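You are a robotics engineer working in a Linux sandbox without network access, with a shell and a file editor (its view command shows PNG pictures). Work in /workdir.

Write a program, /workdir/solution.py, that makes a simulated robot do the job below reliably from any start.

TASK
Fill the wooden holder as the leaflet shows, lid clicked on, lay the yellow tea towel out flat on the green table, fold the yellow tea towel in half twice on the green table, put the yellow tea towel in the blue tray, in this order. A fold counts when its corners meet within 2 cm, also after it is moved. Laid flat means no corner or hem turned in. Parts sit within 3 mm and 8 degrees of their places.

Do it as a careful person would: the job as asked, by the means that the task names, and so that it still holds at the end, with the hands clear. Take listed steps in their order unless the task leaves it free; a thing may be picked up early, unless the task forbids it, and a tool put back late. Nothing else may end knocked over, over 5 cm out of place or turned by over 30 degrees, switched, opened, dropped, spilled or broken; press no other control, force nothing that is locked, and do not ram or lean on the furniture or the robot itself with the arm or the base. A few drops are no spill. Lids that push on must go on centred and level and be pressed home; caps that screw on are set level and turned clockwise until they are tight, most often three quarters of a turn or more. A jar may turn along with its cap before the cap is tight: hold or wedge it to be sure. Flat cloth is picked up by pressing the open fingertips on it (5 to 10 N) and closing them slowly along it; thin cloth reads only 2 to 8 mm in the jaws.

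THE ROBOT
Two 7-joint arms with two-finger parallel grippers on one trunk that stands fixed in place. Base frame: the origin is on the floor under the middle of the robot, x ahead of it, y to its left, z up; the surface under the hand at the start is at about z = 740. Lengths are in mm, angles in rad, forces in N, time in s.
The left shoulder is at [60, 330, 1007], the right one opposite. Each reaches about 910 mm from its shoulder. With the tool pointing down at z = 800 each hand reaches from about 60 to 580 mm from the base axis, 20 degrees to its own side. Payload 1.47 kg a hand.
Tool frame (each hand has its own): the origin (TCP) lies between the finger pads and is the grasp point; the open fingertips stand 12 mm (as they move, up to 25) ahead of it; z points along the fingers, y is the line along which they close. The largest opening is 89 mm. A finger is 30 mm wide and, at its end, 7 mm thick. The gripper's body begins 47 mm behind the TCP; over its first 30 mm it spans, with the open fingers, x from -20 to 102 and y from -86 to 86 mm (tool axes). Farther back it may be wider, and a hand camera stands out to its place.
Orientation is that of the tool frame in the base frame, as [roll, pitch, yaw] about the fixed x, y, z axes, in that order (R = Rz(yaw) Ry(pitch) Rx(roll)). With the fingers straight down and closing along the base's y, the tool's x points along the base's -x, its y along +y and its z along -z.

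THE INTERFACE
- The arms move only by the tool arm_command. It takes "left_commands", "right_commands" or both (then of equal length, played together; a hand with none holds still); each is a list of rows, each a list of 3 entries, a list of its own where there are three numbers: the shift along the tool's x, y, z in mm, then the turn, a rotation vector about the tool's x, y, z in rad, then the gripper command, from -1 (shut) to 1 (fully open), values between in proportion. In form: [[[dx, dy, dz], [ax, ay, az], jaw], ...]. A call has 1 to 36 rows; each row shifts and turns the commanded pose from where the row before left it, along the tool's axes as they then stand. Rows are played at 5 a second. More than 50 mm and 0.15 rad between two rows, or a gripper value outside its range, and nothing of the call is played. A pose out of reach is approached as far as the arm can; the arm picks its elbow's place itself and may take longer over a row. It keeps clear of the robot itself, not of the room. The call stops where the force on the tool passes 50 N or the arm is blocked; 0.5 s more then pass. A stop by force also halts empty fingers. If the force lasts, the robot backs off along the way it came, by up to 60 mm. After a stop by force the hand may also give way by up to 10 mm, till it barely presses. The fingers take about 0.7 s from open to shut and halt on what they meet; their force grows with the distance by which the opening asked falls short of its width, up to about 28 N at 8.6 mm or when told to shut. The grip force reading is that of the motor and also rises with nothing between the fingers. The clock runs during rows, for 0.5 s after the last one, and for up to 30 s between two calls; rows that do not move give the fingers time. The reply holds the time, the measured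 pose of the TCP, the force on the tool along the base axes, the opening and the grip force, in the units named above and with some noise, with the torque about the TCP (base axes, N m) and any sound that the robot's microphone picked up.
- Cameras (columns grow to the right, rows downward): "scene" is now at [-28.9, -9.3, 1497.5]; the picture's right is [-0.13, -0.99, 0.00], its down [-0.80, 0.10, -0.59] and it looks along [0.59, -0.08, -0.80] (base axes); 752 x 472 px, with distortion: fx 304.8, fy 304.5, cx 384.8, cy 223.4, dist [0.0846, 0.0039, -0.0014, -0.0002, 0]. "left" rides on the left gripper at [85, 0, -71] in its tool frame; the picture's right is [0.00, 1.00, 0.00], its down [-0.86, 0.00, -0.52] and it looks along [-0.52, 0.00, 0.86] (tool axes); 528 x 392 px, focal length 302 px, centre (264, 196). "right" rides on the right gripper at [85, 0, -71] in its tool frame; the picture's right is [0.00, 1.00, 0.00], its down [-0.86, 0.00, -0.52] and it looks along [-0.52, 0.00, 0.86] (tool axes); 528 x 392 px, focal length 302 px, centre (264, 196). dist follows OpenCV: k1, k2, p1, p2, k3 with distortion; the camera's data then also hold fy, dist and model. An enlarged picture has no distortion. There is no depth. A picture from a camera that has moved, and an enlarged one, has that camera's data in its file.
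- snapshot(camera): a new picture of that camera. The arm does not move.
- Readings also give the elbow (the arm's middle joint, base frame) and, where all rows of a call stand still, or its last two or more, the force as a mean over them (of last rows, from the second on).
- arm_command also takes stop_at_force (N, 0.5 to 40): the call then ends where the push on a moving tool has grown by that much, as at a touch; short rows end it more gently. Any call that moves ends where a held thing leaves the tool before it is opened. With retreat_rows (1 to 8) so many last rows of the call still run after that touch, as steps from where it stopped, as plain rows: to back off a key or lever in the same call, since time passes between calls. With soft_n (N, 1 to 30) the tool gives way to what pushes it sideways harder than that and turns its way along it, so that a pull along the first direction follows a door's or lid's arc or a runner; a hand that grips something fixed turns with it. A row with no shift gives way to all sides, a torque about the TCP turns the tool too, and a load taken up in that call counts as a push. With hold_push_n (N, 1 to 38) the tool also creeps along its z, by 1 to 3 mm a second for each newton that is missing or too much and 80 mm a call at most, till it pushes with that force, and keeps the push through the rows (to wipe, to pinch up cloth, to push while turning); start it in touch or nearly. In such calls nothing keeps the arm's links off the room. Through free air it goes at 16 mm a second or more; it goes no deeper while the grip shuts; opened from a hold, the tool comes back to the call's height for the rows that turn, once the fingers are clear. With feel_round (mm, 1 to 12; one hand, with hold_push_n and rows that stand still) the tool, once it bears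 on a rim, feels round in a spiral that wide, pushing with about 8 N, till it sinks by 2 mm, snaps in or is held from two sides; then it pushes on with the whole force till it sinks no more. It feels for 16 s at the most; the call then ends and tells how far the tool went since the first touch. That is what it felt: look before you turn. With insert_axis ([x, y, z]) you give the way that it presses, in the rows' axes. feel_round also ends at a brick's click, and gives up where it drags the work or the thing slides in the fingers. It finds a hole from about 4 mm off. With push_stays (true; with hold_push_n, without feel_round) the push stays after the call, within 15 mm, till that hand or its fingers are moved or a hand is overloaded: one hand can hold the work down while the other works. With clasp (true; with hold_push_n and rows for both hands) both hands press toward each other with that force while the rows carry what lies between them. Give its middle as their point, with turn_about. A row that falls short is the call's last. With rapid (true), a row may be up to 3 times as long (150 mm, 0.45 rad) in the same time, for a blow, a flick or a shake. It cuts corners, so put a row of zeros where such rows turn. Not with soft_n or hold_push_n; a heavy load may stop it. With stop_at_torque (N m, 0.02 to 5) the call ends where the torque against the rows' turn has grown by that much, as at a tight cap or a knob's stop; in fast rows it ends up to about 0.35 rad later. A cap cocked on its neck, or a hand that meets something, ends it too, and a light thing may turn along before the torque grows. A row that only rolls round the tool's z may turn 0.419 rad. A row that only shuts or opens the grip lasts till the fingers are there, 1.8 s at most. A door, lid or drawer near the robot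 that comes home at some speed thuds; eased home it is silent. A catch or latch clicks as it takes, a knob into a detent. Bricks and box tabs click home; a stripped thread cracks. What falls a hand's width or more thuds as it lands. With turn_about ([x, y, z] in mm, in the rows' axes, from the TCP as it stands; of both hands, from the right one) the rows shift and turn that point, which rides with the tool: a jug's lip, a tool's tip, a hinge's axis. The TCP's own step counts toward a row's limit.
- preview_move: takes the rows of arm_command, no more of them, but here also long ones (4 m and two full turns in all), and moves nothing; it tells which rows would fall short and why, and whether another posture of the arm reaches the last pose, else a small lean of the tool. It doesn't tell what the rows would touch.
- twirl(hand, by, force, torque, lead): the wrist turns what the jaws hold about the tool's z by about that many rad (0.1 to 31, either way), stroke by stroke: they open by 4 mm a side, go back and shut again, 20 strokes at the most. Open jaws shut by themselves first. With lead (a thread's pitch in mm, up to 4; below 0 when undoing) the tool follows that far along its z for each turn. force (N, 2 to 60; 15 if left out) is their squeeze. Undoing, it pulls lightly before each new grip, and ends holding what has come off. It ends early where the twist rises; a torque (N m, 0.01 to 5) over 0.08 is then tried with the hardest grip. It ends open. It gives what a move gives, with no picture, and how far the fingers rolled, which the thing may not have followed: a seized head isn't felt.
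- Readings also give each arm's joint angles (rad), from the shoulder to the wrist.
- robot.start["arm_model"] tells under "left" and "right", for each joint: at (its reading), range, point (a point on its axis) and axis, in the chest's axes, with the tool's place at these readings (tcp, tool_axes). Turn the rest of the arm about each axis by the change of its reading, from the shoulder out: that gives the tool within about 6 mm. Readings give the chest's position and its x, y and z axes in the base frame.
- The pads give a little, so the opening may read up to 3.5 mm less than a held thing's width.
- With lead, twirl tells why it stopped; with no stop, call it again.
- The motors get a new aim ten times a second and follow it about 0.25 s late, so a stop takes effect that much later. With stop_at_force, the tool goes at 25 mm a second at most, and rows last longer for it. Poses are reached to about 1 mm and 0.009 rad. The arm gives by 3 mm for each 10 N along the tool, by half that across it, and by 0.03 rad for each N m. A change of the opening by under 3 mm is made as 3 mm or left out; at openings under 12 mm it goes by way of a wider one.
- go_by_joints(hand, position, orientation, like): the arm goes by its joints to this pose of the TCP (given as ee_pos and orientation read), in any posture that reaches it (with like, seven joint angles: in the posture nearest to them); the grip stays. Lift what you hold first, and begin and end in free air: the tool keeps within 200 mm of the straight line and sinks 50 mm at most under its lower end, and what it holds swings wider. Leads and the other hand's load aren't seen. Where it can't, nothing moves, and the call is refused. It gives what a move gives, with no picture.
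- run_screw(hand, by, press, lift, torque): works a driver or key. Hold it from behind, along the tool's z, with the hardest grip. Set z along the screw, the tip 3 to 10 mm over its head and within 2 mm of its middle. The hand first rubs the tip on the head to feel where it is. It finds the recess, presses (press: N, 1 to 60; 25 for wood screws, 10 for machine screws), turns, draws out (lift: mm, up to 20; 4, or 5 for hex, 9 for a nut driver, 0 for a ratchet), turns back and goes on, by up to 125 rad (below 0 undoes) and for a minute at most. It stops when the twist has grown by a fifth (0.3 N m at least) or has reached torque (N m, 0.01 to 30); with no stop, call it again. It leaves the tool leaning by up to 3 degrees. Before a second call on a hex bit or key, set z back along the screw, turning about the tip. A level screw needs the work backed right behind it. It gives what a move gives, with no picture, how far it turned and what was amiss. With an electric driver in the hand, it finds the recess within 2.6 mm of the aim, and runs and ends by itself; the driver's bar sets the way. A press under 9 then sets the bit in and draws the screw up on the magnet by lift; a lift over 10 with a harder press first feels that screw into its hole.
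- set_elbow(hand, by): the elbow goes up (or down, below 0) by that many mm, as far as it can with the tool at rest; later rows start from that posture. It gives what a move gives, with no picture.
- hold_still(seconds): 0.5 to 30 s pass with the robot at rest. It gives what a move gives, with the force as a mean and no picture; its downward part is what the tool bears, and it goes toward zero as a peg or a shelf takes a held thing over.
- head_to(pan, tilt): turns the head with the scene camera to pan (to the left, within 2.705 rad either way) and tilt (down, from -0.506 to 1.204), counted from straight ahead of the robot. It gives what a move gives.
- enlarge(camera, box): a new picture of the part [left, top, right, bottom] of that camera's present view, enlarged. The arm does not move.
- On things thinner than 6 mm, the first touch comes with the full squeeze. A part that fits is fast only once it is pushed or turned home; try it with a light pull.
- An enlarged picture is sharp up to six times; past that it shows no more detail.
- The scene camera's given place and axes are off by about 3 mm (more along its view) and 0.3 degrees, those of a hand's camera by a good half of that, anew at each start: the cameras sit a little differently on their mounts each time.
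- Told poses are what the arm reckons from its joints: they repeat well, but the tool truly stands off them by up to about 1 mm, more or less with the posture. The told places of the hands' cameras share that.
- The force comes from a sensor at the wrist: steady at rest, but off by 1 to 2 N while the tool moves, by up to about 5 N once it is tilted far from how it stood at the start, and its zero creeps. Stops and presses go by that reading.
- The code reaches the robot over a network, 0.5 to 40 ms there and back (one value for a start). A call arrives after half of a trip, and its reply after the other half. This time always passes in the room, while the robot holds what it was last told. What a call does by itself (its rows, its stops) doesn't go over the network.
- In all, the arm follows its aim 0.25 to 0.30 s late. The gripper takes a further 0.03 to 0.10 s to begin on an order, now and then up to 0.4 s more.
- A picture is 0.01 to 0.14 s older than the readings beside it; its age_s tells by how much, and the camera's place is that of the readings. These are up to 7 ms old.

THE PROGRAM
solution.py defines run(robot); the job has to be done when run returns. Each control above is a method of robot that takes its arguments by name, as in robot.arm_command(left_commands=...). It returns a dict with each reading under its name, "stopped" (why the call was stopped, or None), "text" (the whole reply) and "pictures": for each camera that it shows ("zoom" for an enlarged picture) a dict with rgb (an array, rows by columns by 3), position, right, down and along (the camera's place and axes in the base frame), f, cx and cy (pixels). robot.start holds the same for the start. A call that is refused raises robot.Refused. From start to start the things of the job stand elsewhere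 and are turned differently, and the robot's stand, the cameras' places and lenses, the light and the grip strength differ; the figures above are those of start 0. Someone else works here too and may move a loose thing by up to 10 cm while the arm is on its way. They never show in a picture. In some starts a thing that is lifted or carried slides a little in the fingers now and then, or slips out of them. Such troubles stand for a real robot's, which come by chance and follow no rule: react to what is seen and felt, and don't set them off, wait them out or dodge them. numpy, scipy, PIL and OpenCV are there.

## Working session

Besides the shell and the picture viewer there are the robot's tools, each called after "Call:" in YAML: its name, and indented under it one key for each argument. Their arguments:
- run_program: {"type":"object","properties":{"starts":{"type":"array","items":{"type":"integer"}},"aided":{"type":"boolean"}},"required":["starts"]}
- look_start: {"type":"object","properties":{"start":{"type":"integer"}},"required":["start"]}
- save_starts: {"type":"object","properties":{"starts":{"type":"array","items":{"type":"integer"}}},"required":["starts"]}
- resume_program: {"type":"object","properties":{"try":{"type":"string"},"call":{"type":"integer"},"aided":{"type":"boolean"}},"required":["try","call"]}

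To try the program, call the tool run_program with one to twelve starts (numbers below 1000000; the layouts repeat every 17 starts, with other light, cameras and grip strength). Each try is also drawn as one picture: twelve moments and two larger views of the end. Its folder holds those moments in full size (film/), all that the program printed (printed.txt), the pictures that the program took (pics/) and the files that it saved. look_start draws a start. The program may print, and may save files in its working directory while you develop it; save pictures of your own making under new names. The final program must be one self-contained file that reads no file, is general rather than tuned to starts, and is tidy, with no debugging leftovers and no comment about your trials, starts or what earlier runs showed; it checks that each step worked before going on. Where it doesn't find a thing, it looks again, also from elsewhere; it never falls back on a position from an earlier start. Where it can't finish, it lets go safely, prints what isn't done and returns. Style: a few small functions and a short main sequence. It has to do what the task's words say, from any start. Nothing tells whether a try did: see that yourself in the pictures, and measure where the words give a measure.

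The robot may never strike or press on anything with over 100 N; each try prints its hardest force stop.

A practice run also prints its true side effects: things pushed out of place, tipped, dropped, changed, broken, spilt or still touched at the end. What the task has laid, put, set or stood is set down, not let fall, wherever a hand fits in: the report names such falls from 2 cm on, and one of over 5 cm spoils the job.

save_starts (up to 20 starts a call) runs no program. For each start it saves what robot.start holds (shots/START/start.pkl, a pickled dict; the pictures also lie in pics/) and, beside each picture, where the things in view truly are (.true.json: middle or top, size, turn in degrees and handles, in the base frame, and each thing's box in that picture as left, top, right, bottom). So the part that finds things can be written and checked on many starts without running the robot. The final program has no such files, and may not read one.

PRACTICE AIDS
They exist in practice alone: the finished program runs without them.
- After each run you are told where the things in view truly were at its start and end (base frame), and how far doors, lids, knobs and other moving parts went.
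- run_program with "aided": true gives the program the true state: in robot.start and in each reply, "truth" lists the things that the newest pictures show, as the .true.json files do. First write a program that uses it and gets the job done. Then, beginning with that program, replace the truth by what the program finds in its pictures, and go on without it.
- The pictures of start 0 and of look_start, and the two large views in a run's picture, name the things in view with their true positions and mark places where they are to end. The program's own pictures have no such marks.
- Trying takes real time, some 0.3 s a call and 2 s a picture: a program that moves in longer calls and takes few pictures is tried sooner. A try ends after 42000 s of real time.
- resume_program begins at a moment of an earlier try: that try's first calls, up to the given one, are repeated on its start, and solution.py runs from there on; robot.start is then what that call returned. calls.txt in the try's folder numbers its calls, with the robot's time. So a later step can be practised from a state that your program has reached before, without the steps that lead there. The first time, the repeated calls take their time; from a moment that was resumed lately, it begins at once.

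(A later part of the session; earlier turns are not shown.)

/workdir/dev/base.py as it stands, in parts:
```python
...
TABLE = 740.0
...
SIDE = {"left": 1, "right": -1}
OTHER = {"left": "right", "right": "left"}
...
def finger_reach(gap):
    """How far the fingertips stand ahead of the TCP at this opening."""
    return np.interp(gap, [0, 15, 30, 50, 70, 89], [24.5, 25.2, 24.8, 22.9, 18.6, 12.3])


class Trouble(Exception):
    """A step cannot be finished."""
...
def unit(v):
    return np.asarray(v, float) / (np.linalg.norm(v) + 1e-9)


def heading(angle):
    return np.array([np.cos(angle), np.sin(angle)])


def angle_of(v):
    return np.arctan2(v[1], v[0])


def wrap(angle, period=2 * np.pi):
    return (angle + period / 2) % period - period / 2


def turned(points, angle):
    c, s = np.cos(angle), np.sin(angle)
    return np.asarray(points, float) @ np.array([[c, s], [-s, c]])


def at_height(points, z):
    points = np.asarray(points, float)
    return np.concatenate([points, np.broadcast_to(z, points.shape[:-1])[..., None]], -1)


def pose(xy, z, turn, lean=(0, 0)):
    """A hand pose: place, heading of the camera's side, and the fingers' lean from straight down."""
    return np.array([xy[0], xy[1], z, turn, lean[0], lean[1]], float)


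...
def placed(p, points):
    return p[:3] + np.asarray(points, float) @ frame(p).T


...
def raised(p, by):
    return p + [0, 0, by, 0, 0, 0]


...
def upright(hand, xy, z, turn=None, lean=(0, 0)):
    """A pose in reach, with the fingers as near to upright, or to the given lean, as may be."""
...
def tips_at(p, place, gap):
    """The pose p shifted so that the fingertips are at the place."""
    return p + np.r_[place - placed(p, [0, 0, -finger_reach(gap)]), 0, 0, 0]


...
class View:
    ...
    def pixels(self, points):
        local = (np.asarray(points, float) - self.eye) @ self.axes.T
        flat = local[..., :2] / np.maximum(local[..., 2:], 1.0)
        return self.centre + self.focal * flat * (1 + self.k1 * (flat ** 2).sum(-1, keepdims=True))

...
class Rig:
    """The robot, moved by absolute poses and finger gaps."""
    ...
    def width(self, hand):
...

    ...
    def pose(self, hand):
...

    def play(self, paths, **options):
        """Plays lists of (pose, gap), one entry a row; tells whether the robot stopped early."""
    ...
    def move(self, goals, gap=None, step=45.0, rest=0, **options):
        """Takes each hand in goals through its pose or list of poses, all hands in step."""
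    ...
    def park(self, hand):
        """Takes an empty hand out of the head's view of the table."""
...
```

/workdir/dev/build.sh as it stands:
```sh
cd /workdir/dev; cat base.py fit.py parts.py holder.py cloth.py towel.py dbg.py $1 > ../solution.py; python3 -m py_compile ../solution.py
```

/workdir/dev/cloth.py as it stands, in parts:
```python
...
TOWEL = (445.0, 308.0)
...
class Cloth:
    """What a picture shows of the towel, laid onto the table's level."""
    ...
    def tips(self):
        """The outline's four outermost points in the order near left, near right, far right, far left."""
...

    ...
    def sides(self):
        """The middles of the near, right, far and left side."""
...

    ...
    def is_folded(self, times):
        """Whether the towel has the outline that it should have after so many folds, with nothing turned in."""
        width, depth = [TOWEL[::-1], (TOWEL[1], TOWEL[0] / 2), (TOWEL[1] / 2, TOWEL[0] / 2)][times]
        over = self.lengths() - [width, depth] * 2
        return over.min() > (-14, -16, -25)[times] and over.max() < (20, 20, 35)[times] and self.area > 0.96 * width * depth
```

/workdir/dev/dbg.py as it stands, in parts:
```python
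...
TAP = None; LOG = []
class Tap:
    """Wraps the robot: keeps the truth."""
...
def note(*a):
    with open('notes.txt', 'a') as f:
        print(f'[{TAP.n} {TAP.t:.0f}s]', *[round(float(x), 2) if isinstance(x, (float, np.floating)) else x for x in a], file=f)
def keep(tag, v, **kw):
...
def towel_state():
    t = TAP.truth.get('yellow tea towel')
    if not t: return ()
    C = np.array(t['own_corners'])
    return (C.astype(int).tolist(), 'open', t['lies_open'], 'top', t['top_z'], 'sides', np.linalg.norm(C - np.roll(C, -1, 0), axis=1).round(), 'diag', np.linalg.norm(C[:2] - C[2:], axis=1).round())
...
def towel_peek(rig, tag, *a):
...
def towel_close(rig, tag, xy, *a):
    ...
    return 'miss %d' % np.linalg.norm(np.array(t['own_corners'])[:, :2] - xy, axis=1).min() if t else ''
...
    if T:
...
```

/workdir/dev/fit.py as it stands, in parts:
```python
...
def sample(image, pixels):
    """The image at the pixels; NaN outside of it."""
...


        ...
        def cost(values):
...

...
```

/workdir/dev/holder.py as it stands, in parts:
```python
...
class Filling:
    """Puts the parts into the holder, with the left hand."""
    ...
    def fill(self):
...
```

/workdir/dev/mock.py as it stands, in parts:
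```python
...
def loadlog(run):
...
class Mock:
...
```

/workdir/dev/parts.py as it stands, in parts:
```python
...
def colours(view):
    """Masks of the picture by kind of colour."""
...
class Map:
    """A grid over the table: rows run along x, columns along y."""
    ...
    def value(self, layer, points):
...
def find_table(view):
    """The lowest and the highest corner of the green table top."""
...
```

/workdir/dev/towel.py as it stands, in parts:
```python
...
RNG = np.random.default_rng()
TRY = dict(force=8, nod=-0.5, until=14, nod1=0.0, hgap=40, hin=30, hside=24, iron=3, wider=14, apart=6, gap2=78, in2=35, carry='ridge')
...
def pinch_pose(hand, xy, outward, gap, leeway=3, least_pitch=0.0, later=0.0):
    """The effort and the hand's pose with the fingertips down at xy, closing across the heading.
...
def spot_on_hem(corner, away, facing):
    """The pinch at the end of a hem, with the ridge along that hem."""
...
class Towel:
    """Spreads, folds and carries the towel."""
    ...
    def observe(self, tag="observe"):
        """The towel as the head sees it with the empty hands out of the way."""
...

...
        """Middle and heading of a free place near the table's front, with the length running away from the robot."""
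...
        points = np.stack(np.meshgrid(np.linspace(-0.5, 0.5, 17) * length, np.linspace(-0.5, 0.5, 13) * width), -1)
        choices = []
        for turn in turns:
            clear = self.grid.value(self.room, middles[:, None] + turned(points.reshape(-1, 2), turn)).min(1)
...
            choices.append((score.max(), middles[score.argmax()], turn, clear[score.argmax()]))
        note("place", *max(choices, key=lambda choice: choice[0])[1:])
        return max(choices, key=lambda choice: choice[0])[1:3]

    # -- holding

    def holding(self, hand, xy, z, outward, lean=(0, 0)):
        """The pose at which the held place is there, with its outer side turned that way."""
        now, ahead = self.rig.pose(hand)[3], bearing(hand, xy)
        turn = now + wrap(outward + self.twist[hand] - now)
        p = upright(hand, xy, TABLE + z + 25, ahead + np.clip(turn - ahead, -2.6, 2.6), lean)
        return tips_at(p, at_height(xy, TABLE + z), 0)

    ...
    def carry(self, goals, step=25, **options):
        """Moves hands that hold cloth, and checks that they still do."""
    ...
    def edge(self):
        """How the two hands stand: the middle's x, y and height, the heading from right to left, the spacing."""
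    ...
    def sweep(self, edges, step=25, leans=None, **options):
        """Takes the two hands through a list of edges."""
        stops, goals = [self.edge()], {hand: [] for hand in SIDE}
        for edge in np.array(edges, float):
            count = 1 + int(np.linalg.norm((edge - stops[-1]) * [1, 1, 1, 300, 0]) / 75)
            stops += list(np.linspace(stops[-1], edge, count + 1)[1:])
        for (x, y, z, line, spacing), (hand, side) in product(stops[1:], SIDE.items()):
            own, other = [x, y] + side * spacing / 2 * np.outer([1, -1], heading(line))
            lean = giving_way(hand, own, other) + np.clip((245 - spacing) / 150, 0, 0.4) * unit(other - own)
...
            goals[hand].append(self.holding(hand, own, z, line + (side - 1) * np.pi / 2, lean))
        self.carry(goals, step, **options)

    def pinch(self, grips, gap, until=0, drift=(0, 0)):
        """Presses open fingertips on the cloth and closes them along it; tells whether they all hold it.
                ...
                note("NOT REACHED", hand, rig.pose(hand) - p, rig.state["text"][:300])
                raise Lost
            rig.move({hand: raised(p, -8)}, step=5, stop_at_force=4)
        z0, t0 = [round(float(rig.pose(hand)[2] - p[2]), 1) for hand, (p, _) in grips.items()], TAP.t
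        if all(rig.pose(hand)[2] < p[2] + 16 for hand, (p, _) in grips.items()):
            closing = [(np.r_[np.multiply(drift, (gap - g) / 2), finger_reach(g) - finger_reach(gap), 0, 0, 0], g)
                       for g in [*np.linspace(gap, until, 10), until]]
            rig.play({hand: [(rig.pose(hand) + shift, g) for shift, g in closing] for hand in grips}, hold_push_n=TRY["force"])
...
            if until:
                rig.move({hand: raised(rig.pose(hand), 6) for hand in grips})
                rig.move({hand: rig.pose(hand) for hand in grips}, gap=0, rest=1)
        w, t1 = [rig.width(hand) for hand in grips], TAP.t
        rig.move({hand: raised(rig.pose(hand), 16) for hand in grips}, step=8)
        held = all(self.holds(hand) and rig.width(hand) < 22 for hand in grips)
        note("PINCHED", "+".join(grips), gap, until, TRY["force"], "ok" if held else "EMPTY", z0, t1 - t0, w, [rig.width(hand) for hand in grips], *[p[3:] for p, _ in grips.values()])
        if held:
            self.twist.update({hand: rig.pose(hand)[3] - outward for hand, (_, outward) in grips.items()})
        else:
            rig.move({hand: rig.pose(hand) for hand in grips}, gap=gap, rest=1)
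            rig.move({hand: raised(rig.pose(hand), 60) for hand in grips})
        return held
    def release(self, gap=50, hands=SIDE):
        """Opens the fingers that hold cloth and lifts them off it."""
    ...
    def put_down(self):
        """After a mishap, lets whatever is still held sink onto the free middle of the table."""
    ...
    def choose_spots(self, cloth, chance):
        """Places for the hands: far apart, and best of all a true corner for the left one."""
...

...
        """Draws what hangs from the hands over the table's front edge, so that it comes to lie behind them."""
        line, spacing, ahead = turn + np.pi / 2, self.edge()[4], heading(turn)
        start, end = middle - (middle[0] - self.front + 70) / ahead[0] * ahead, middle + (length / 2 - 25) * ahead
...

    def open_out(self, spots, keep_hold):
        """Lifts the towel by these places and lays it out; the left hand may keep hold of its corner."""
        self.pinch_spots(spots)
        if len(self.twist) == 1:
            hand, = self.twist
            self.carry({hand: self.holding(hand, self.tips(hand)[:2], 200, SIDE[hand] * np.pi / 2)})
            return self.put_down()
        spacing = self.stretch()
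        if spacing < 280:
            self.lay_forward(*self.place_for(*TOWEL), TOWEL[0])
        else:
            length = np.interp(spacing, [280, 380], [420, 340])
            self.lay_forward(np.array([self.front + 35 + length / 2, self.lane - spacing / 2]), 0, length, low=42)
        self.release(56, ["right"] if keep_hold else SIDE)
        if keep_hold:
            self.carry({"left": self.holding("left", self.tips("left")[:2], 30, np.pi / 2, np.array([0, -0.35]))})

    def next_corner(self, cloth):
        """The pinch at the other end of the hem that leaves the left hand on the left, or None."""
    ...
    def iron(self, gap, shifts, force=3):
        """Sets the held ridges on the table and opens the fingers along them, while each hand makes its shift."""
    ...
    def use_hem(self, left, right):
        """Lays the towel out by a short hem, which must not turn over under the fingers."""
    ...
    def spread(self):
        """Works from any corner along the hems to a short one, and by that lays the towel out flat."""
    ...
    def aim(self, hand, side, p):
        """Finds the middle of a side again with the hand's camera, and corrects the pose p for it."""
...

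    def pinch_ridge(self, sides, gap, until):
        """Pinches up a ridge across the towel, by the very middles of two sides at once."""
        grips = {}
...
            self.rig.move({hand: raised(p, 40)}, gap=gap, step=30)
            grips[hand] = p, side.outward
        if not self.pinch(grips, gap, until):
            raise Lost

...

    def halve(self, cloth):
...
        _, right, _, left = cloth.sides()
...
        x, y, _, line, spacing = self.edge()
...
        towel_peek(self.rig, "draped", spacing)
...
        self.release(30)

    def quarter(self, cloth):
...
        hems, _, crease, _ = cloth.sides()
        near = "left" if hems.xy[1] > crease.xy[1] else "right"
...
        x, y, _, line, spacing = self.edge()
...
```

```bash
cd /workdir/dev; cat > edit.py <<'E'
def sub(f, a, b, n=1):
    s=open(f).read(); assert s.count(a)>=1, (f, a[:60]); open(f,'w').write(s.replace(a,b,n))
def between(f, a, b, new):
    s=open(f).read(); i=s.index(a); j=s.index(b,i) if b else len(s); open(f,'w').write(s[:i]+new+s[j:])
E
python3 - <<'E'
from edit import *
f='towel.py'
between(f,'    def place_for(self','    # -- holding','''    def place_for(self, length, width, turns=np.radians(np.arange(-20, 21, 4)), cost=None, reach=90):
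        """Middle and heading of a free place near the table's front, with the length running away from the robot."""
        middles = Map((self.front + length / 2, -250), (self.front + length / 2 + reach, 250), 5).xy.reshape(-1, 2)
        points = np.stack(np.meshgrid(np.linspace(-0.5, 0.5, 17) * length, np.linspace(-0.5, 0.5, 13) * width), -1)
        choices = []
        for turn in turns:
            clear = self.grid.value(self.room, middles[:, None] + turned(points.reshape(-1, 2), turn)).min(1)
            score = np.minimum(clear, 25) + 0.15 * np.minimum(clear, 50) - 0.03 * abs(middles[:, 1] + 200 * turn)
            score -= cost(middles, turn) if cost else 0.2 * middles[:, 0] + 20 * abs(turn)
            choices.append((score.max(), middles[score.argmax()], turn, clear[score.argmax()]))
        note("place", *max(choices, key=lambda choice: choice[0])[1:])
        return max(choices, key=lambda choice: choice[0])[1:3]

''')
sub(f,'''            lean = turned(leans[hand], line - np.pi / 2) if leans else lean
''','''            lean = leans[hand] if leans else lean
''')
between(f,'    def lay_forward(self','    def open_out(self','''    def lay_forward(self, middle, turn, length, low=16):
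        """Draws what hangs from the hands over the table's front edge, so that it comes to lie behind them."""
        line, spacing, ahead = turn + np.pi / 2, self.edge()[4], heading(turn)
        start, end = middle - (middle[0] - self.front + 70) / ahead[0] * ahead, middle + (length / 2 - 25) * ahead
        self.sweep([[*start, length + 30, line, spacing], [*start, length / 2, line, spacing]], 30, rest=2)
        self.sweep([[*(end - 60 * ahead), low + 30, line, spacing], [*end, low, line, spacing]], 20)

''')
between(f,'    def pinch_ridge(self',None,'''    def pinch_ridge(self, sides, gap, until):
        """Pinches up a ridge across the towel, by the very middles of two sides at once."""
        grips = {}
        for hand, side, inset, pitch in sides:
            p = pinch_pose(hand, side.xy - inset * heading(side.outward), side.outward, gap, 0, pitch)[1]
            p = self.aim(hand, side, p)
            self.rig.move({hand: raised(p, 40)}, gap=gap, step=30)
            grips[hand] = p, side.outward
        if not self.pinch(grips, gap, until):
            raise Lost

    def halves(self, hand):
        """How far the towel reaches to either side of the ridge, as that hand's camera sees it."""
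        view, steps = self.rig.view(hand), np.arange(50, 170, 0.5)
        rows = np.stack(np.broadcast_arrays(np.arange(-12, 13, 3)[:, None], np.multiply.outer([1, -1], steps)[:, None]), -1)
        points = at_height(self.tips(hand)[:2] + turned(rows, self.edge()[3]), TABLE + 2)
        covered = sample(colours(view)["green"], view.pixels(points)) < 0.5
        keep("halves", view, points=points)
        return np.median(steps[covered.argmin(-1)], axis=1)

    def halve(self, cloth):
        """The first fold. It is laid a little askew, so that the arms can pass each other for the second."""
        _, right, _, left = cloth.sides()
        self.pinch_ridge([("left", left, 26, 0), ("right", right, 26, 0)], 36, 0)
        x, y, _, line, spacing = self.edge()
        self.sweep([[x, y, TOWEL[0] / 2 + 30, line, spacing]], 15, rest=2)
        towel_peek(self.rig, "draped", spacing)
        askew = wrap(self.tray[1], np.pi)
        place = self.place_for(TOWEL[0] / 2, TOWEL[1], (-0.2, 0.2), lambda xy, turn: 0.2 * xy[:, 0] + 25 * abs(turn - askew))
        self.lay_forward(*place, TOWEL[0] / 2)
        self.release(30)

    def quarter(self, cloth):
        """The second fold, across the first, with its crease toward the tray."""
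        hems, _, crease, _ = cloth.sides()
        near = "left" if hems.xy[1] > crease.xy[1] else "right"
        self.pinch_ridge([(near, hems, TRY["in2"], 0.25), (OTHER[near], crease, 26, 0)], TRY["gap2"], TRY["until"])
        x, y, _, line, spacing = self.edge()
        leans = {near: 0.25 * heading(crease.outward), OTHER[near]: np.zeros(2)}
        self.sweep([[x, y, 34, line, spacing]], 8, leans)
        ridge_note(self, near, "real")
        self.sweep([[x, y, 175, line, spacing]], 15, leans)
        towel_peek(self.rig, "draped", spacing)
        tray, askew = self.tray[0], wrap(self.tray[1], np.pi)
        turn = -SIDE[near] * np.clip(-SIDE[near] * askew, 0.2, 0.35)
        middle, _ = self.place_for(TOWEL[0] / 2, TOWEL[1] / 2 + 90, [turn],
                                   lambda xy, _: 0.06 * abs((xy - tray) @ heading(askew)) + 0.03 * xy[:, 0], 170)
        line, way = line + wrap(turn - line, np.pi), heading(turn - np.pi / 2)
        self.sweep([[*(middle - 125 * way), 175, line, spacing]], 20, leans, rest=3)
        leans = {hand: lean + TRY["nod"] * way for hand, lean in leans.items()}
        self.sweep([[*(middle + along * way), z, line, spacing] for along, z in [(-110, 135), (15, 40), (65, 16)]], 12, leans)
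        towel_peek(self.rig, "folded", spacing, self.rig.width("left"), self.rig.width("right"))
        self.release(30)

    # -- putting it away

    def scoop(self, crease):
        """Grips all layers at the middle of the crease: one finger pins them while the other pushes them up."""
        ahead, gap = heading(crease.outward), 78
        if TRY["carry"] == "ridge":
            p = self.aim("right", crease, pinch_pose("right", crease.xy - 24 * ahead, crease.outward, 60, 0)[1])
            if not self.pinch({"right": (p, crease.outward)}, 60, 16):
                raise Lost
            return 24
        p = self.aim("right", crease, pinch_pose("right", crease.xy - 21 * ahead, crease.outward + np.pi / 2, gap, 0)[1])
        p = tips_at(p - np.r_[0, 0, 0, 0, TRY["carry"] * ahead], placed(p, [0, 0, -finger_reach(gap)]), gap)
        if not self.pinch({"right": (p, crease.outward)}, gap, 0, -ahead) or self.rig.width("right") < 7:
            raise Lost
        return 45

    def put_away(self, cloth):
        """Draws the folded towel by its crease over the rim into the tray."""
        hand, crease, (tray, turn) = "right", cloth.sides()[1], self.tray
        note("tray", tray, turn, TAP.truth.get("tray"))
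        lead = self.scoop(crease)
        outward = -np.pi / 2 + wrap(turn, np.pi)
        start, way = self.tips(hand)[:2], heading(outward)
        end = tray - 165 * way
        knee = end - 0.45 * max((end - start) @ way, 0) * way
        curve = [self.holding(hand, (1 - s) ** 2 * start + 2 * s * (1 - s) * knee + s * s * end, 22,
                              crease.outward + s * wrap(outward - crease.outward)) for s in np.linspace(0, 1, 7)[1:]]
        self.carry({hand: curve}, 15)
        towel_close(self.rig, "turned", end)
        high = 45 if lead == 24 else 62
        self.carry({hand: [self.holding(hand, tray + across * way, z, outward)
                           for across, z in [(-140, high), (-90, high), (-30, 42), (82 - lead, 20)]]}, 12)
        towel_close(self.rig, "in the tray", tray)
        self.iron(66, {hand: np.zeros(2)}) if lead == 24 else self.release(40)

    def tidy(self):
        """Spreads the towel, folds it twice and puts it away, going on each time from what is seen of it."""
        cloth, stage = self.spread(), 0
        for attempt in range(8):
            note("STAGE", stage)
            try:
                (self.halve, self.quarter, self.put_away)[stage](cloth)
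                stage += 1
            except Lost:
                self.put_down()
            cloth = self.observe(("observe", "fold1", "fold2", "tray")[stage])
            if stage == 3:
                return
            if not cloth.is_folded(stage):
                cloth, stage = self.spread(), 0
        raise Trouble("the towel is not folded and in the tray")
''')
sub(f,'''        w, t1 = [rig.width(hand) for hand in grips], TAP.t
''','''        w, t1 = [rig.width(hand) for hand in grips], TAP.t
''')
sub(f,'''            if until:
                rig.move(''','''            z0 += ["T"] + [round(float(np.dot(rig.state[hand + "_torque"][:2], heading(p[3]))), 2) for hand, (p, _) in grips.items()]
            if until:
                rig.move(''')
sub('cloth.py','(TOWEL[0] / 2, TOWEL[1] / 2)][times]','(TOWEL[1] / 2, TOWEL[0] / 2)][times]')
open('dbg.py','a').write('''def ridge_note(t, near, tag):
    got = [t.halves(h) for h in (near, OTHER[near])]
    T = TAP.truth.get('yellow tea towel'); d = None
    if T:
        t.rig.view('scene'); C = np.array(TAP.truth['yellow tea towel']['own_corners'], float)
        d = (C[:, :2] - t.tips(near)[:2]) @ heading(t.edge()[3] + np.pi / 2)
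    note('RIDGE', tag, 'seen', *got, 'true', None if d is None else d.round(), 'w', t.rig.width(near), t.rig.width(OTHER[near]))
''')
E
cat > e16.py <<'E'
def corners(rig):
    rig.view('scene')
    return np.array(TAP.truth['yellow tea towel']['own_corners'], float)[:, :2]
def ridge_cycles(t, cloth, variants):
    rig = t.rig; hems, _, crease, _ = cloth.sides(); depth = np.linalg.norm(hems.xy - crease.xy)
    near = "left" if hems.xy[1] > crease.xy[1] else "right"; far = OTHER[near]; C = corners(rig)
    for n, (gap, until) in enumerate(variants):
        order = np.argsort(C[:, 1]); R, L = order[:2], order[2:]
        left = unit(C[L].mean(0) - C[R].mean(0)); ahead = turned(left, -np.pi / 2); mid = C.mean(0); a = angle_of(ahead)
        if a * SIDE[near] > -0.08 or np.linalg.norm(C[L[0]] - C[L[1]]) > 25 or np.linalg.norm(C[R[0]] - C[R[1]]) > 25: note('cycles end', a); break
        G = {near: (pinch_pose(near, mid + 35 * ahead, a + np.pi, gap, 0, 0.25)[1], a + np.pi), far: (pinch_pose(far, mid + (depth - 26) * ahead, a, gap, 0, 0)[1], a)}
        for h, (p, _) in G.items(): rig.move({h: ([upright(h, p, TABLE + 140, p[3], p[4:])] if n == 0 else []) + [raised(p, 45)]}, gap=gap)
        note('BEFORE', ((C - mid) @ heading(a + np.pi / 2) * (1 if near == 'right' else -1)).round())
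        if t.pinch(G, gap, until):
            rig.move({h: raised(rig.pose(h), 34 - t.tips(h)[2]) for h in G}, step=8)
            ridge_note(t, near, f'g{gap}u{until}')
            t.iron(gap + 8, {h: np.zeros(2) for h in G}, 6)
        C = corners(rig); width = (C[L].mean(0) - C[R].mean(0)) @ left; note('   width', width)
        if width < 308:
            side = 1 if (C.mean(0) - hems.xy) @ left < 0 else -1; shift = side * (width / 2 - 45) * left
            rig.move({h: raised(p, 35) + np.r_[shift, 0, 0, 0, 0] for h, (p, _) in G.items()}, gap=30, rest=1)
            for h, (p, _) in G.items(): rig.move({h: raised(rig.pose(h), -40)}, step=5, stop_at_force=3)
            rig.play({h: [(rig.pose(h) + np.r_[s * side * (325 - width) * left, 0, 0, 0, 0], 30) for s in np.linspace(0, 1, 6)] for h in G}, hold_push_n=4)
            rig.move({h: raised(rig.pose(h), 40) for h in G})
            C = corners(rig); note('   smoothed', (C[L].mean(0) - C[R].mean(0)) @ left)
def run(robot):
    robot = Tap(robot); rig = Rig(robot)
    rig.park('right'); rig.park('left')
    table = find_table(rig.view('scene'))
    f = Filling(rig, table)
    try:
        f.fill()
    except Trouble as e:
        note('TROUBLE', e); print(e); return
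    note('PART1 DONE real', time.time()-robot.t0, 'scene error', rig.scene_error, 'holder', f.holder)
    rig.park('left')
    table = find_table(rig.view('scene'))
    t = Towel(rig, table, f.holder)
    TRY['limit'] = robot.t + 600
    try:
        cloth = t.spread(); note('STAGE', 0)
        t.halve(cloth); cloth = t.observe('fold1')
        if not cloth.is_folded(1): raise Trouble('fold 1')
        variants = [(54, 0), (54, 14), (66, 14), (78, 0), (78, 14), (78, 24)]
        ridge_cycles(t, cloth, [variants[k] for k in RNG.permutation(6)[:5 if robot.t < 750 else 2]])
        note('STAGE', 1); t.quarter(t.observe('fold1')); cloth = t.observe('fold2')
        ways = [('ridge', 0.0, 0.025)[k] for k in RNG.permutation(3)]
        for k, TRY['carry'] in enumerate(ways):
            note('CARRY', TRY['carry'])
            try:
                if k == 2: t.put_away(cloth); t.observe('tray'); break
                crease = cloth.sides()[1]; t.scoop(crease); xy = t.tips('right')[:2]
                t.carry({'right': [t.holding('right', xy + s * heading(crease.outward), z, crease.outward) for s, z in [(10, 45), (30, 18)]]}, 12)
                t.iron(66, {'right': np.zeros(2)}) if TRY['carry'] == 'ridge' else t.release(40)
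            except Lost:
                note('LOST'); t.put_down()
            cloth = t.observe('fold2')
    except (Trouble, Lost) as e:
        note('TROUBLE', e); print(e); t.release()
    note('real', time.time()-robot.t0)
E
sh build.sh e16.py; cat > /tmp/t2.py <<'E'
exec(open('/workdir/dev/mock.py').read())
L=loadlog('029_start36')
H=[d for d in L if d['tag']=='compare'][-1]['holder']
def at(n): return [d for d in L if d['n']==n and 'rgb' in d][-1:]
m=Tap(Mock([d for d in L if d['tag']=='peek stretched'][:1])); rig=Rig(m)
table=(np.array([375.,-590]),np.array([1055.,590])); t=Towel(rig,table,H)
m._r.pics=[d for d in L if d['tag']=='peek folded'][-1:]; t.observe(); print('tray',t.tray)
for n in (221,244,308,331):
    m._r.pics=at(n); c=Cloth(rig.view('scene'),*table); t0=time.time(); s=t.choose_spots(c,0); print(n,s,time.time()-t0)
t.open_out(s,True); print(t.twist, t.next_corner(c))
t.open_out({'right':spot_on_hem(np.array([480,60.]),np.pi,np.pi/2)},True); t.release()
l=np.array([450,30.]); r=np.array([760,30.]); t.use_hem(r,l)
t.aim=lambda h,s,p:p
m._r.pics=at(446); t.halve(Cloth(rig.view('scene'),*table))
m._r.pics=at(471); c=Cloth(rig.view('scene'),*table); t.quarter(c)
TAP.truth['yellow tea towel']=at(471)[0]['truth']; ridge_cycles(t,c,[(54,0),(78,14)])
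m._r.pics=at(498); c=Cloth(rig.view('scene'),*table)
for TRY['carry'] in ('ridge',0.0):
    try: t.put_away(c)
    except Lost: print('lost'); t.put_down()
print('\n'.join(l[:170] for l in open('notes.txt').read().split('\n')[-45:]))
E
python3 /tmp/t2.py
```

```text
tray (array([ 589.54, -363.79]), np.float64(-0.41822453524968706))
221 {'left': Spot(xy=array([525.32,  74.02]), outward=np.float64(2.3215195628962815), gap=56, quality=np.float64(0.030473879694348713)), 'right': Spot(xy=array([ 578.38, -105.49]), outward=np.float64(-0.5022604956840098), gap=46, quality=np.float64(0.49689259361980154))} 0.11593961715698242
244 {'left': Spot(xy=array([ 538.48, -157.64]), outward=np.float64(3.137552124826595), gap=46, quality=np.float64(0.5232012987757253)), 'right': Spot(xy=array([ 749.82, -308.23]), outward=np.float64(-1.6829645391988561), gap=56, quality=np.float64(0.1770230168199808))} 0.38217830657958984
308 {'right': Spot(xy=array([633.5 , -48.18]), outward=np.float64(3.141592653589793), gap=56, quality=0.0)} 0.3808743953704834
331 {'left': Spot(xy=array([567.79, -50.27]), outward=np.float64(2.7921390456945607), gap=56, quality=np.float64(0.158374870836802))} 0.3211250305175781
{} None
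lost
[13 0s] PINCHED left 56 0 8 ok [-8.0, 'T', 0.0] 0.0 [2.5] [2.5] [-0.35  0.    0.  ]
[14 0s] place [597.5  -5. ] 0.0 -38.0
[15 0s]    release at [array([525.,  -5.,  30.])]
[17 0s]     next? [ 574.26 -247.12] 0.22 247.08 1.42 False
[17 0s]     next? [533.97 -37.94] 0.16 34.14 2.19 False
[17 0s] pinch right [504.  30.] 1.0 3.14 
[22 0s] PINCHED right 40 0 8 ok [-8.0, 'T', 0.0] 0.0 [2.5] [2.5] [0. 0. 0.]
[25 0s] place [597.5  -5. ] 0.0 -38.0
[27 0s]    release at [array([525.,  -5.,  30.])]
[29 0s] HEM -1.57 310.0
[29 0s] pinch right [450.  30.] 1.0 
[30 0s] pinch left [760.  30.] 1.0 
[37 0s] PINCHED right+left 40 0 8 ok [-8.0, -8.0, 'T', 0.0, 0.0] 0.0 [2.5, 2.5] [2.5, 2.5] [0.  0.4 0. ] [0.   0.15 0.  ]
[41 0s]   stretched 534.0
[41 0s] place [597.5  -5. ] 0.0 -38.0
[45 0s]    release at [array([822.  , 268.  ,  -8.46]), array([ 822.  , -278.  ,   -8.46])]
[56 0s] PINCHED left+right 36 0 8 ok [-8.0, -8.0, 'T', 0.0, 0.0] 0.0 [2.5, 2.5] [2.5, 2.5] [-1.58  0.    0.  ] [1.56 0.   0.  ]
[58 0s]   draped 255.1
[58 0s] place [506.25  65.  ] -0.2 -9.69
[60 0s]    release at [array([616.12, 172.87,  16.  ]), array([565.44, -77.14,  16.  ])]
[73 0s] PINCHED right+left 78 14 8 ok [-8.0, -8.0, 'T', 0.0, 0.0] 0.0 [2.5, 2.5] [2.5, 2.5] [0.2  0.25 0.05] [0.2 0.  0. ]
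[76 0s] RIDGE real seen [163.5 163. ] [160.5 159.5] true None w 2.5 2.5
[78 0s]   draped 159.72
[78 0s] place [506.25 -20.  ] 0.2 -4.77
[81 0s]   folded 159.72 2.5 2.5
[81 0s]    release at [array([597.43, -67.84,  16.  ]), array([440.89, -99.57,  16.  ])]
[86 0s] BEFORE [-162.  154.  160. -152.]
[92 0s] PINCHED right+left 54 0 8 ok [-8.0, -8.0, 'T', 0.0, 0.0] 0.0 [2.5, 2.5] [2.5, 2.5] [0.2  0.25 0.05] [0.2 0.  0. ]
[96 0s] RIDGE g54u0 seen [160.  166.5] [157. 163.] true [-162.  154.  160. -152.] w 2.5 2.5
[98 0s]    release at [array([604.63, -16.57, -10.18]), array([446.58, -48.18, -10.18])]
[101 0s]    width 313.59
[103 0s] BEFORE [-162.  154.  160. -152.]
[111 0s] PINCHED right+left 78 14 8 ok [-8.0, -8.0, 'T', 0.0, 0.0] 0.0 [2.5, 2.5] [2.5, 2.5] [0.2  0.25 0.05] [0.2 0.  0. ]
[115 0s] RIDGE g78u14 seen [160.  166.5] [157. 163.] true [-162.  154.  160. -152.] w 2.5 2.5
[117 0s]    release at [array([604.63, -16.57, -17.21]), array([448.06, -47.89, -17.2 ])]
[120 0s]    width 313.59
[121 0s] tray [ 589.54 -363.79] -0.42 None
[127 0s] PINCHED right 60 16 8 ok [-8.0, 'T', 0.0] 0.0 [2.5] [2.5] [1.55 0.   0.  ]
[129 0s]   turned [[441, -214, 745], [378, 95, 744], [378, 101, 741], [438, -205, 744]] open 0.51 top 756.0 sides [315.   7. 312.  10.] diag [321. 306.]
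[132 0s]   in the tray [[441, -214, 745], [378, 95, 744], [378, 101, 741], [438, -205, 744]] open 0.51 top 756.0 sides [315.   7. 312.  10.] diag [321. 306.]
[135 0s]    release at [array([ 565.98, -416.79,  -11.04])]
[137 0s] tray [ 589.54 -363.79] -0.42 None
[141 0s] PINCHED right 78 0 8 ok [-8.0, 'T', 0.0] 0.0 [2.5] [2.5] [-0.02  0.    0.  ]
[141 0s]    release at [array([487.57, -90.47,   8.  ])]
```

```bash
cd /workdir; ls dev; wc -l dev/*.py solution.py; cat dev/build.sh; cat dev/e16.py
```

```text
base.py
build.sh
cloth.py
cloth0.py
dbg.py
e1.py
e10.py
e11.py
e12.py
e13.py
e14.py
e15.py
e16.py
e2.py
e3.py
e4.py
e5.py
e6.py
e7.py
e8.py
e9.py
edit.py
explib.py
fit.py
holder.py
holder0.py
kin.py
m1.py
m10.py
m11.py
m12.py
m13.py
m14.py
m15.py
m16.py
m17.py
m18.py
m19.py
m2.py
m20.py
m21.py
m22.py
m23.py
m3.py
m4.py
m5.py
m6.py
m7.py
m8.py
m9.py
mock.py
mont.py
off.py
parts.py
towel.py
towel0.py
towel1.py
towel2.py
towel3.py
var.sh
   246 dev/base.py
   142 dev/cloth.py
   140 dev/cloth0.py
    57 dev/dbg.py
    26 dev/e1.py
    32 dev/e10.py
    32 dev/e11.py
    40 dev/e12.py
    17 dev/e13.py
    42 dev/e14.py
    32 dev/e15.py
    60 dev/e16.py
    34 dev/e2.py
    10 dev/e3.py
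    14 dev/e4.py
    19 dev/e5.py
    15 dev/e6.py
    22 dev/e7.py
    40 dev/e8.py
    47 dev/e9.py
     4 dev/edit.py
    74 dev/explib.py
   103 dev/fit.py
   364 dev/holder.py
   347 dev/holder0.py
    34 dev/kin.py
    29 dev/m1.py
    43 dev/m10.py
     9 dev/m11.py
    23 dev/m12.py
    31 dev/m13.py
     8 dev/m14.py
    10 dev/m15.py
    17 dev/m16.py
    19 dev/m17.py
    19 dev/m18.py
    11 dev/m19.py
    51 dev/m2.py
    19 dev/m20.py
    19 dev/m21.py
     6 dev/m22.py
    22 dev/m23.py
    20 dev/m3.py
    36 dev/m4.py
    10 dev/m5.py
     9 dev/m6.py
     5 dev/m7.py
    15 dev/m8.py
    28 dev/m9.py
    38 dev/mock.py
    16 dev/mont.py
    36 dev/off.py
   247 dev/parts.py
   515 dev/towel.py
   324 dev/towel0.py
   369 dev/towel1.py
   382 dev/towel2.py
   450 dev/towel3.py
  1734 solution.py
  6563 total
cd /workdir/dev; cat base.py fit.py parts.py holder.py cloth.py towel.py dbg.py $1 > ../solution.py; python3 -m py_compile ../solution.py
def corners(rig):
    rig.view('scene')
    return np.array(TAP.truth['yellow tea towel']['own_corners'], float)[:, :2]
def ridge_cycles(t, cloth, variants):
    rig = t.rig; hems, _, crease, _ = cloth.sides(); depth = np.linalg.norm(hems.xy - crease.xy)
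    near = "left" if hems.xy[1] > crease.xy[1] else "right"; far = OTHER[near]; C = corners(rig)
    for n, (gap, until) in enumerate(variants):
        order = np.argsort(C[:, 1]); R, L = order[:2], order[2:]
        left = unit(C[L].mean(0) - C[R].mean(0)); ahead = turned(left, -np.pi / 2); mid = C.mean(0); a = angle_of(ahead)
        if a * SIDE[near] > -0.08 or np.linalg.norm(C[L[0]] - C[L[1]]) > 25 or np.linalg.norm(C[R[0]] - C[R[1]]) > 25: note('cycles end', a); break
        G = {near: (pinch_pose(near, mid + 35 * ahead, a + np.pi, gap, 0, 0.25)[1], a + np.pi), far: (pinch_pose(far, mid + (depth - 26) * ahead, a, gap, 0, 0)[1], a)}
        for h, (p, _) in G.items(): rig.move({h: ([upright(h, p, TABLE + 140, p[3], p[4:])] if n == 0 else []) + [raised(p, 45)]}, gap=gap)
        note('BEFORE', ((C - mid) @ heading(a + np.pi / 2) * (1 if near == 'right' else -1)).round())
        if t.pinch(G, gap, until):
            rig.move({h: raised(rig.pose(h), 34 - t.tips(h)[2]) for h in G}, step=8)
            ridge_note(t, near, f'g{gap}u{until}')
            t.iron(gap + 8, {h: np.zeros(2) for h in G}, 6)
        C = corners(rig); width = (C[L].mean(0) - C[R].mean(0)) @ left; note('   width', width)
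        if width < 308:
            side = 1 if (C.mean(0) - hems.xy) @ left < 0 else -1; shift = side * (width / 2 - 45) * left
            rig.move({h: raised(p, 35) + np.r_[shift, 0, 0, 0, 0] for h, (p, _) in G.items()}, gap=30, rest=1)
            for h, (p, _) in G.items(): rig.move({h: raised(rig.pose(h), -40)}, step=5, stop_at_force=3)
            rig.play({h: [(rig.pose(h) + np.r_[s * side * (325 - width) * left, 0, 0, 0, 0], 30) for s in np.linspace(0, 1, 6)] for h in G}, hold_push_n=4)
            rig.move({h: raised(rig.pose(h), 40) for h in G})
            C = corners(rig); note('   smoothed', (C[L].mean(0) - C[R].mean(0)) @ left)
def run(robot):
    robot = Tap(robot); rig = Rig(robot)
    rig.park('right'); rig.park('left')
    table = find_table(rig.view('scene'))
    f = Filling(rig, table)
    try:
        f.fill()
    except Trouble as e:
        note('TROUBLE', e); print(e); return
    note('PART1 DONE real', time.time()-robot.t0, 'scene error', rig.scene_error, 'holder', f.holder)
    rig.park('left')
    table = find_table(rig.view('scene'))
    t = Towel(rig, table, f.holder)
    TRY['limit'] = robot.t + 600
    try:
        cloth = t.spread(); note('STAGE', 0)
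        t.halve(cloth); cloth = t.observe('fold1')
        if not cloth.is_folded(1): raise Trouble('fold 1')
        variants = [(54, 0), (54, 14), (66, 14), (78, 0), (78, 14), (78, 24)]
        ridge_cycles(t, cloth, [variants[k] for k in RNG.permutation(6)[:5 if robot.t < 750 else 2]])
        note('STAGE', 1); t.quarter(t.observe('fold1')); cloth = t.observe('fold2')
        ways = [('ridge', 0.0, 0.025)[k] for k in RNG.permutation(3)]
        for k, TRY['carry'] in enumerate(ways):
            note('CARRY', TRY['carry'])
            try:
                if k == 2: t.put_away(cloth); t.observe('tray'); break
                crease = cloth.sides()[1]; t.scoop(crease); xy = t.tips('right')[:2]
                t.carry({'right': [t.holding('right', xy + s * heading(crease.outward), z, crease.outward) for s, z in [(10, 45), (30, 18)]]}, 12)
                t.iron(66, {'right': np.zeros(2)}) if TRY['carry'] == 'ridge' else t.release(40)
            except Lost:
                note('LOST'); t.put_down()
            cloth = t.observe('fold2')
    except (Trouble, Lost) as e:
        note('TROUBLE', e); print(e); t.release()
    note('real', time.time()-robot.t0)
```

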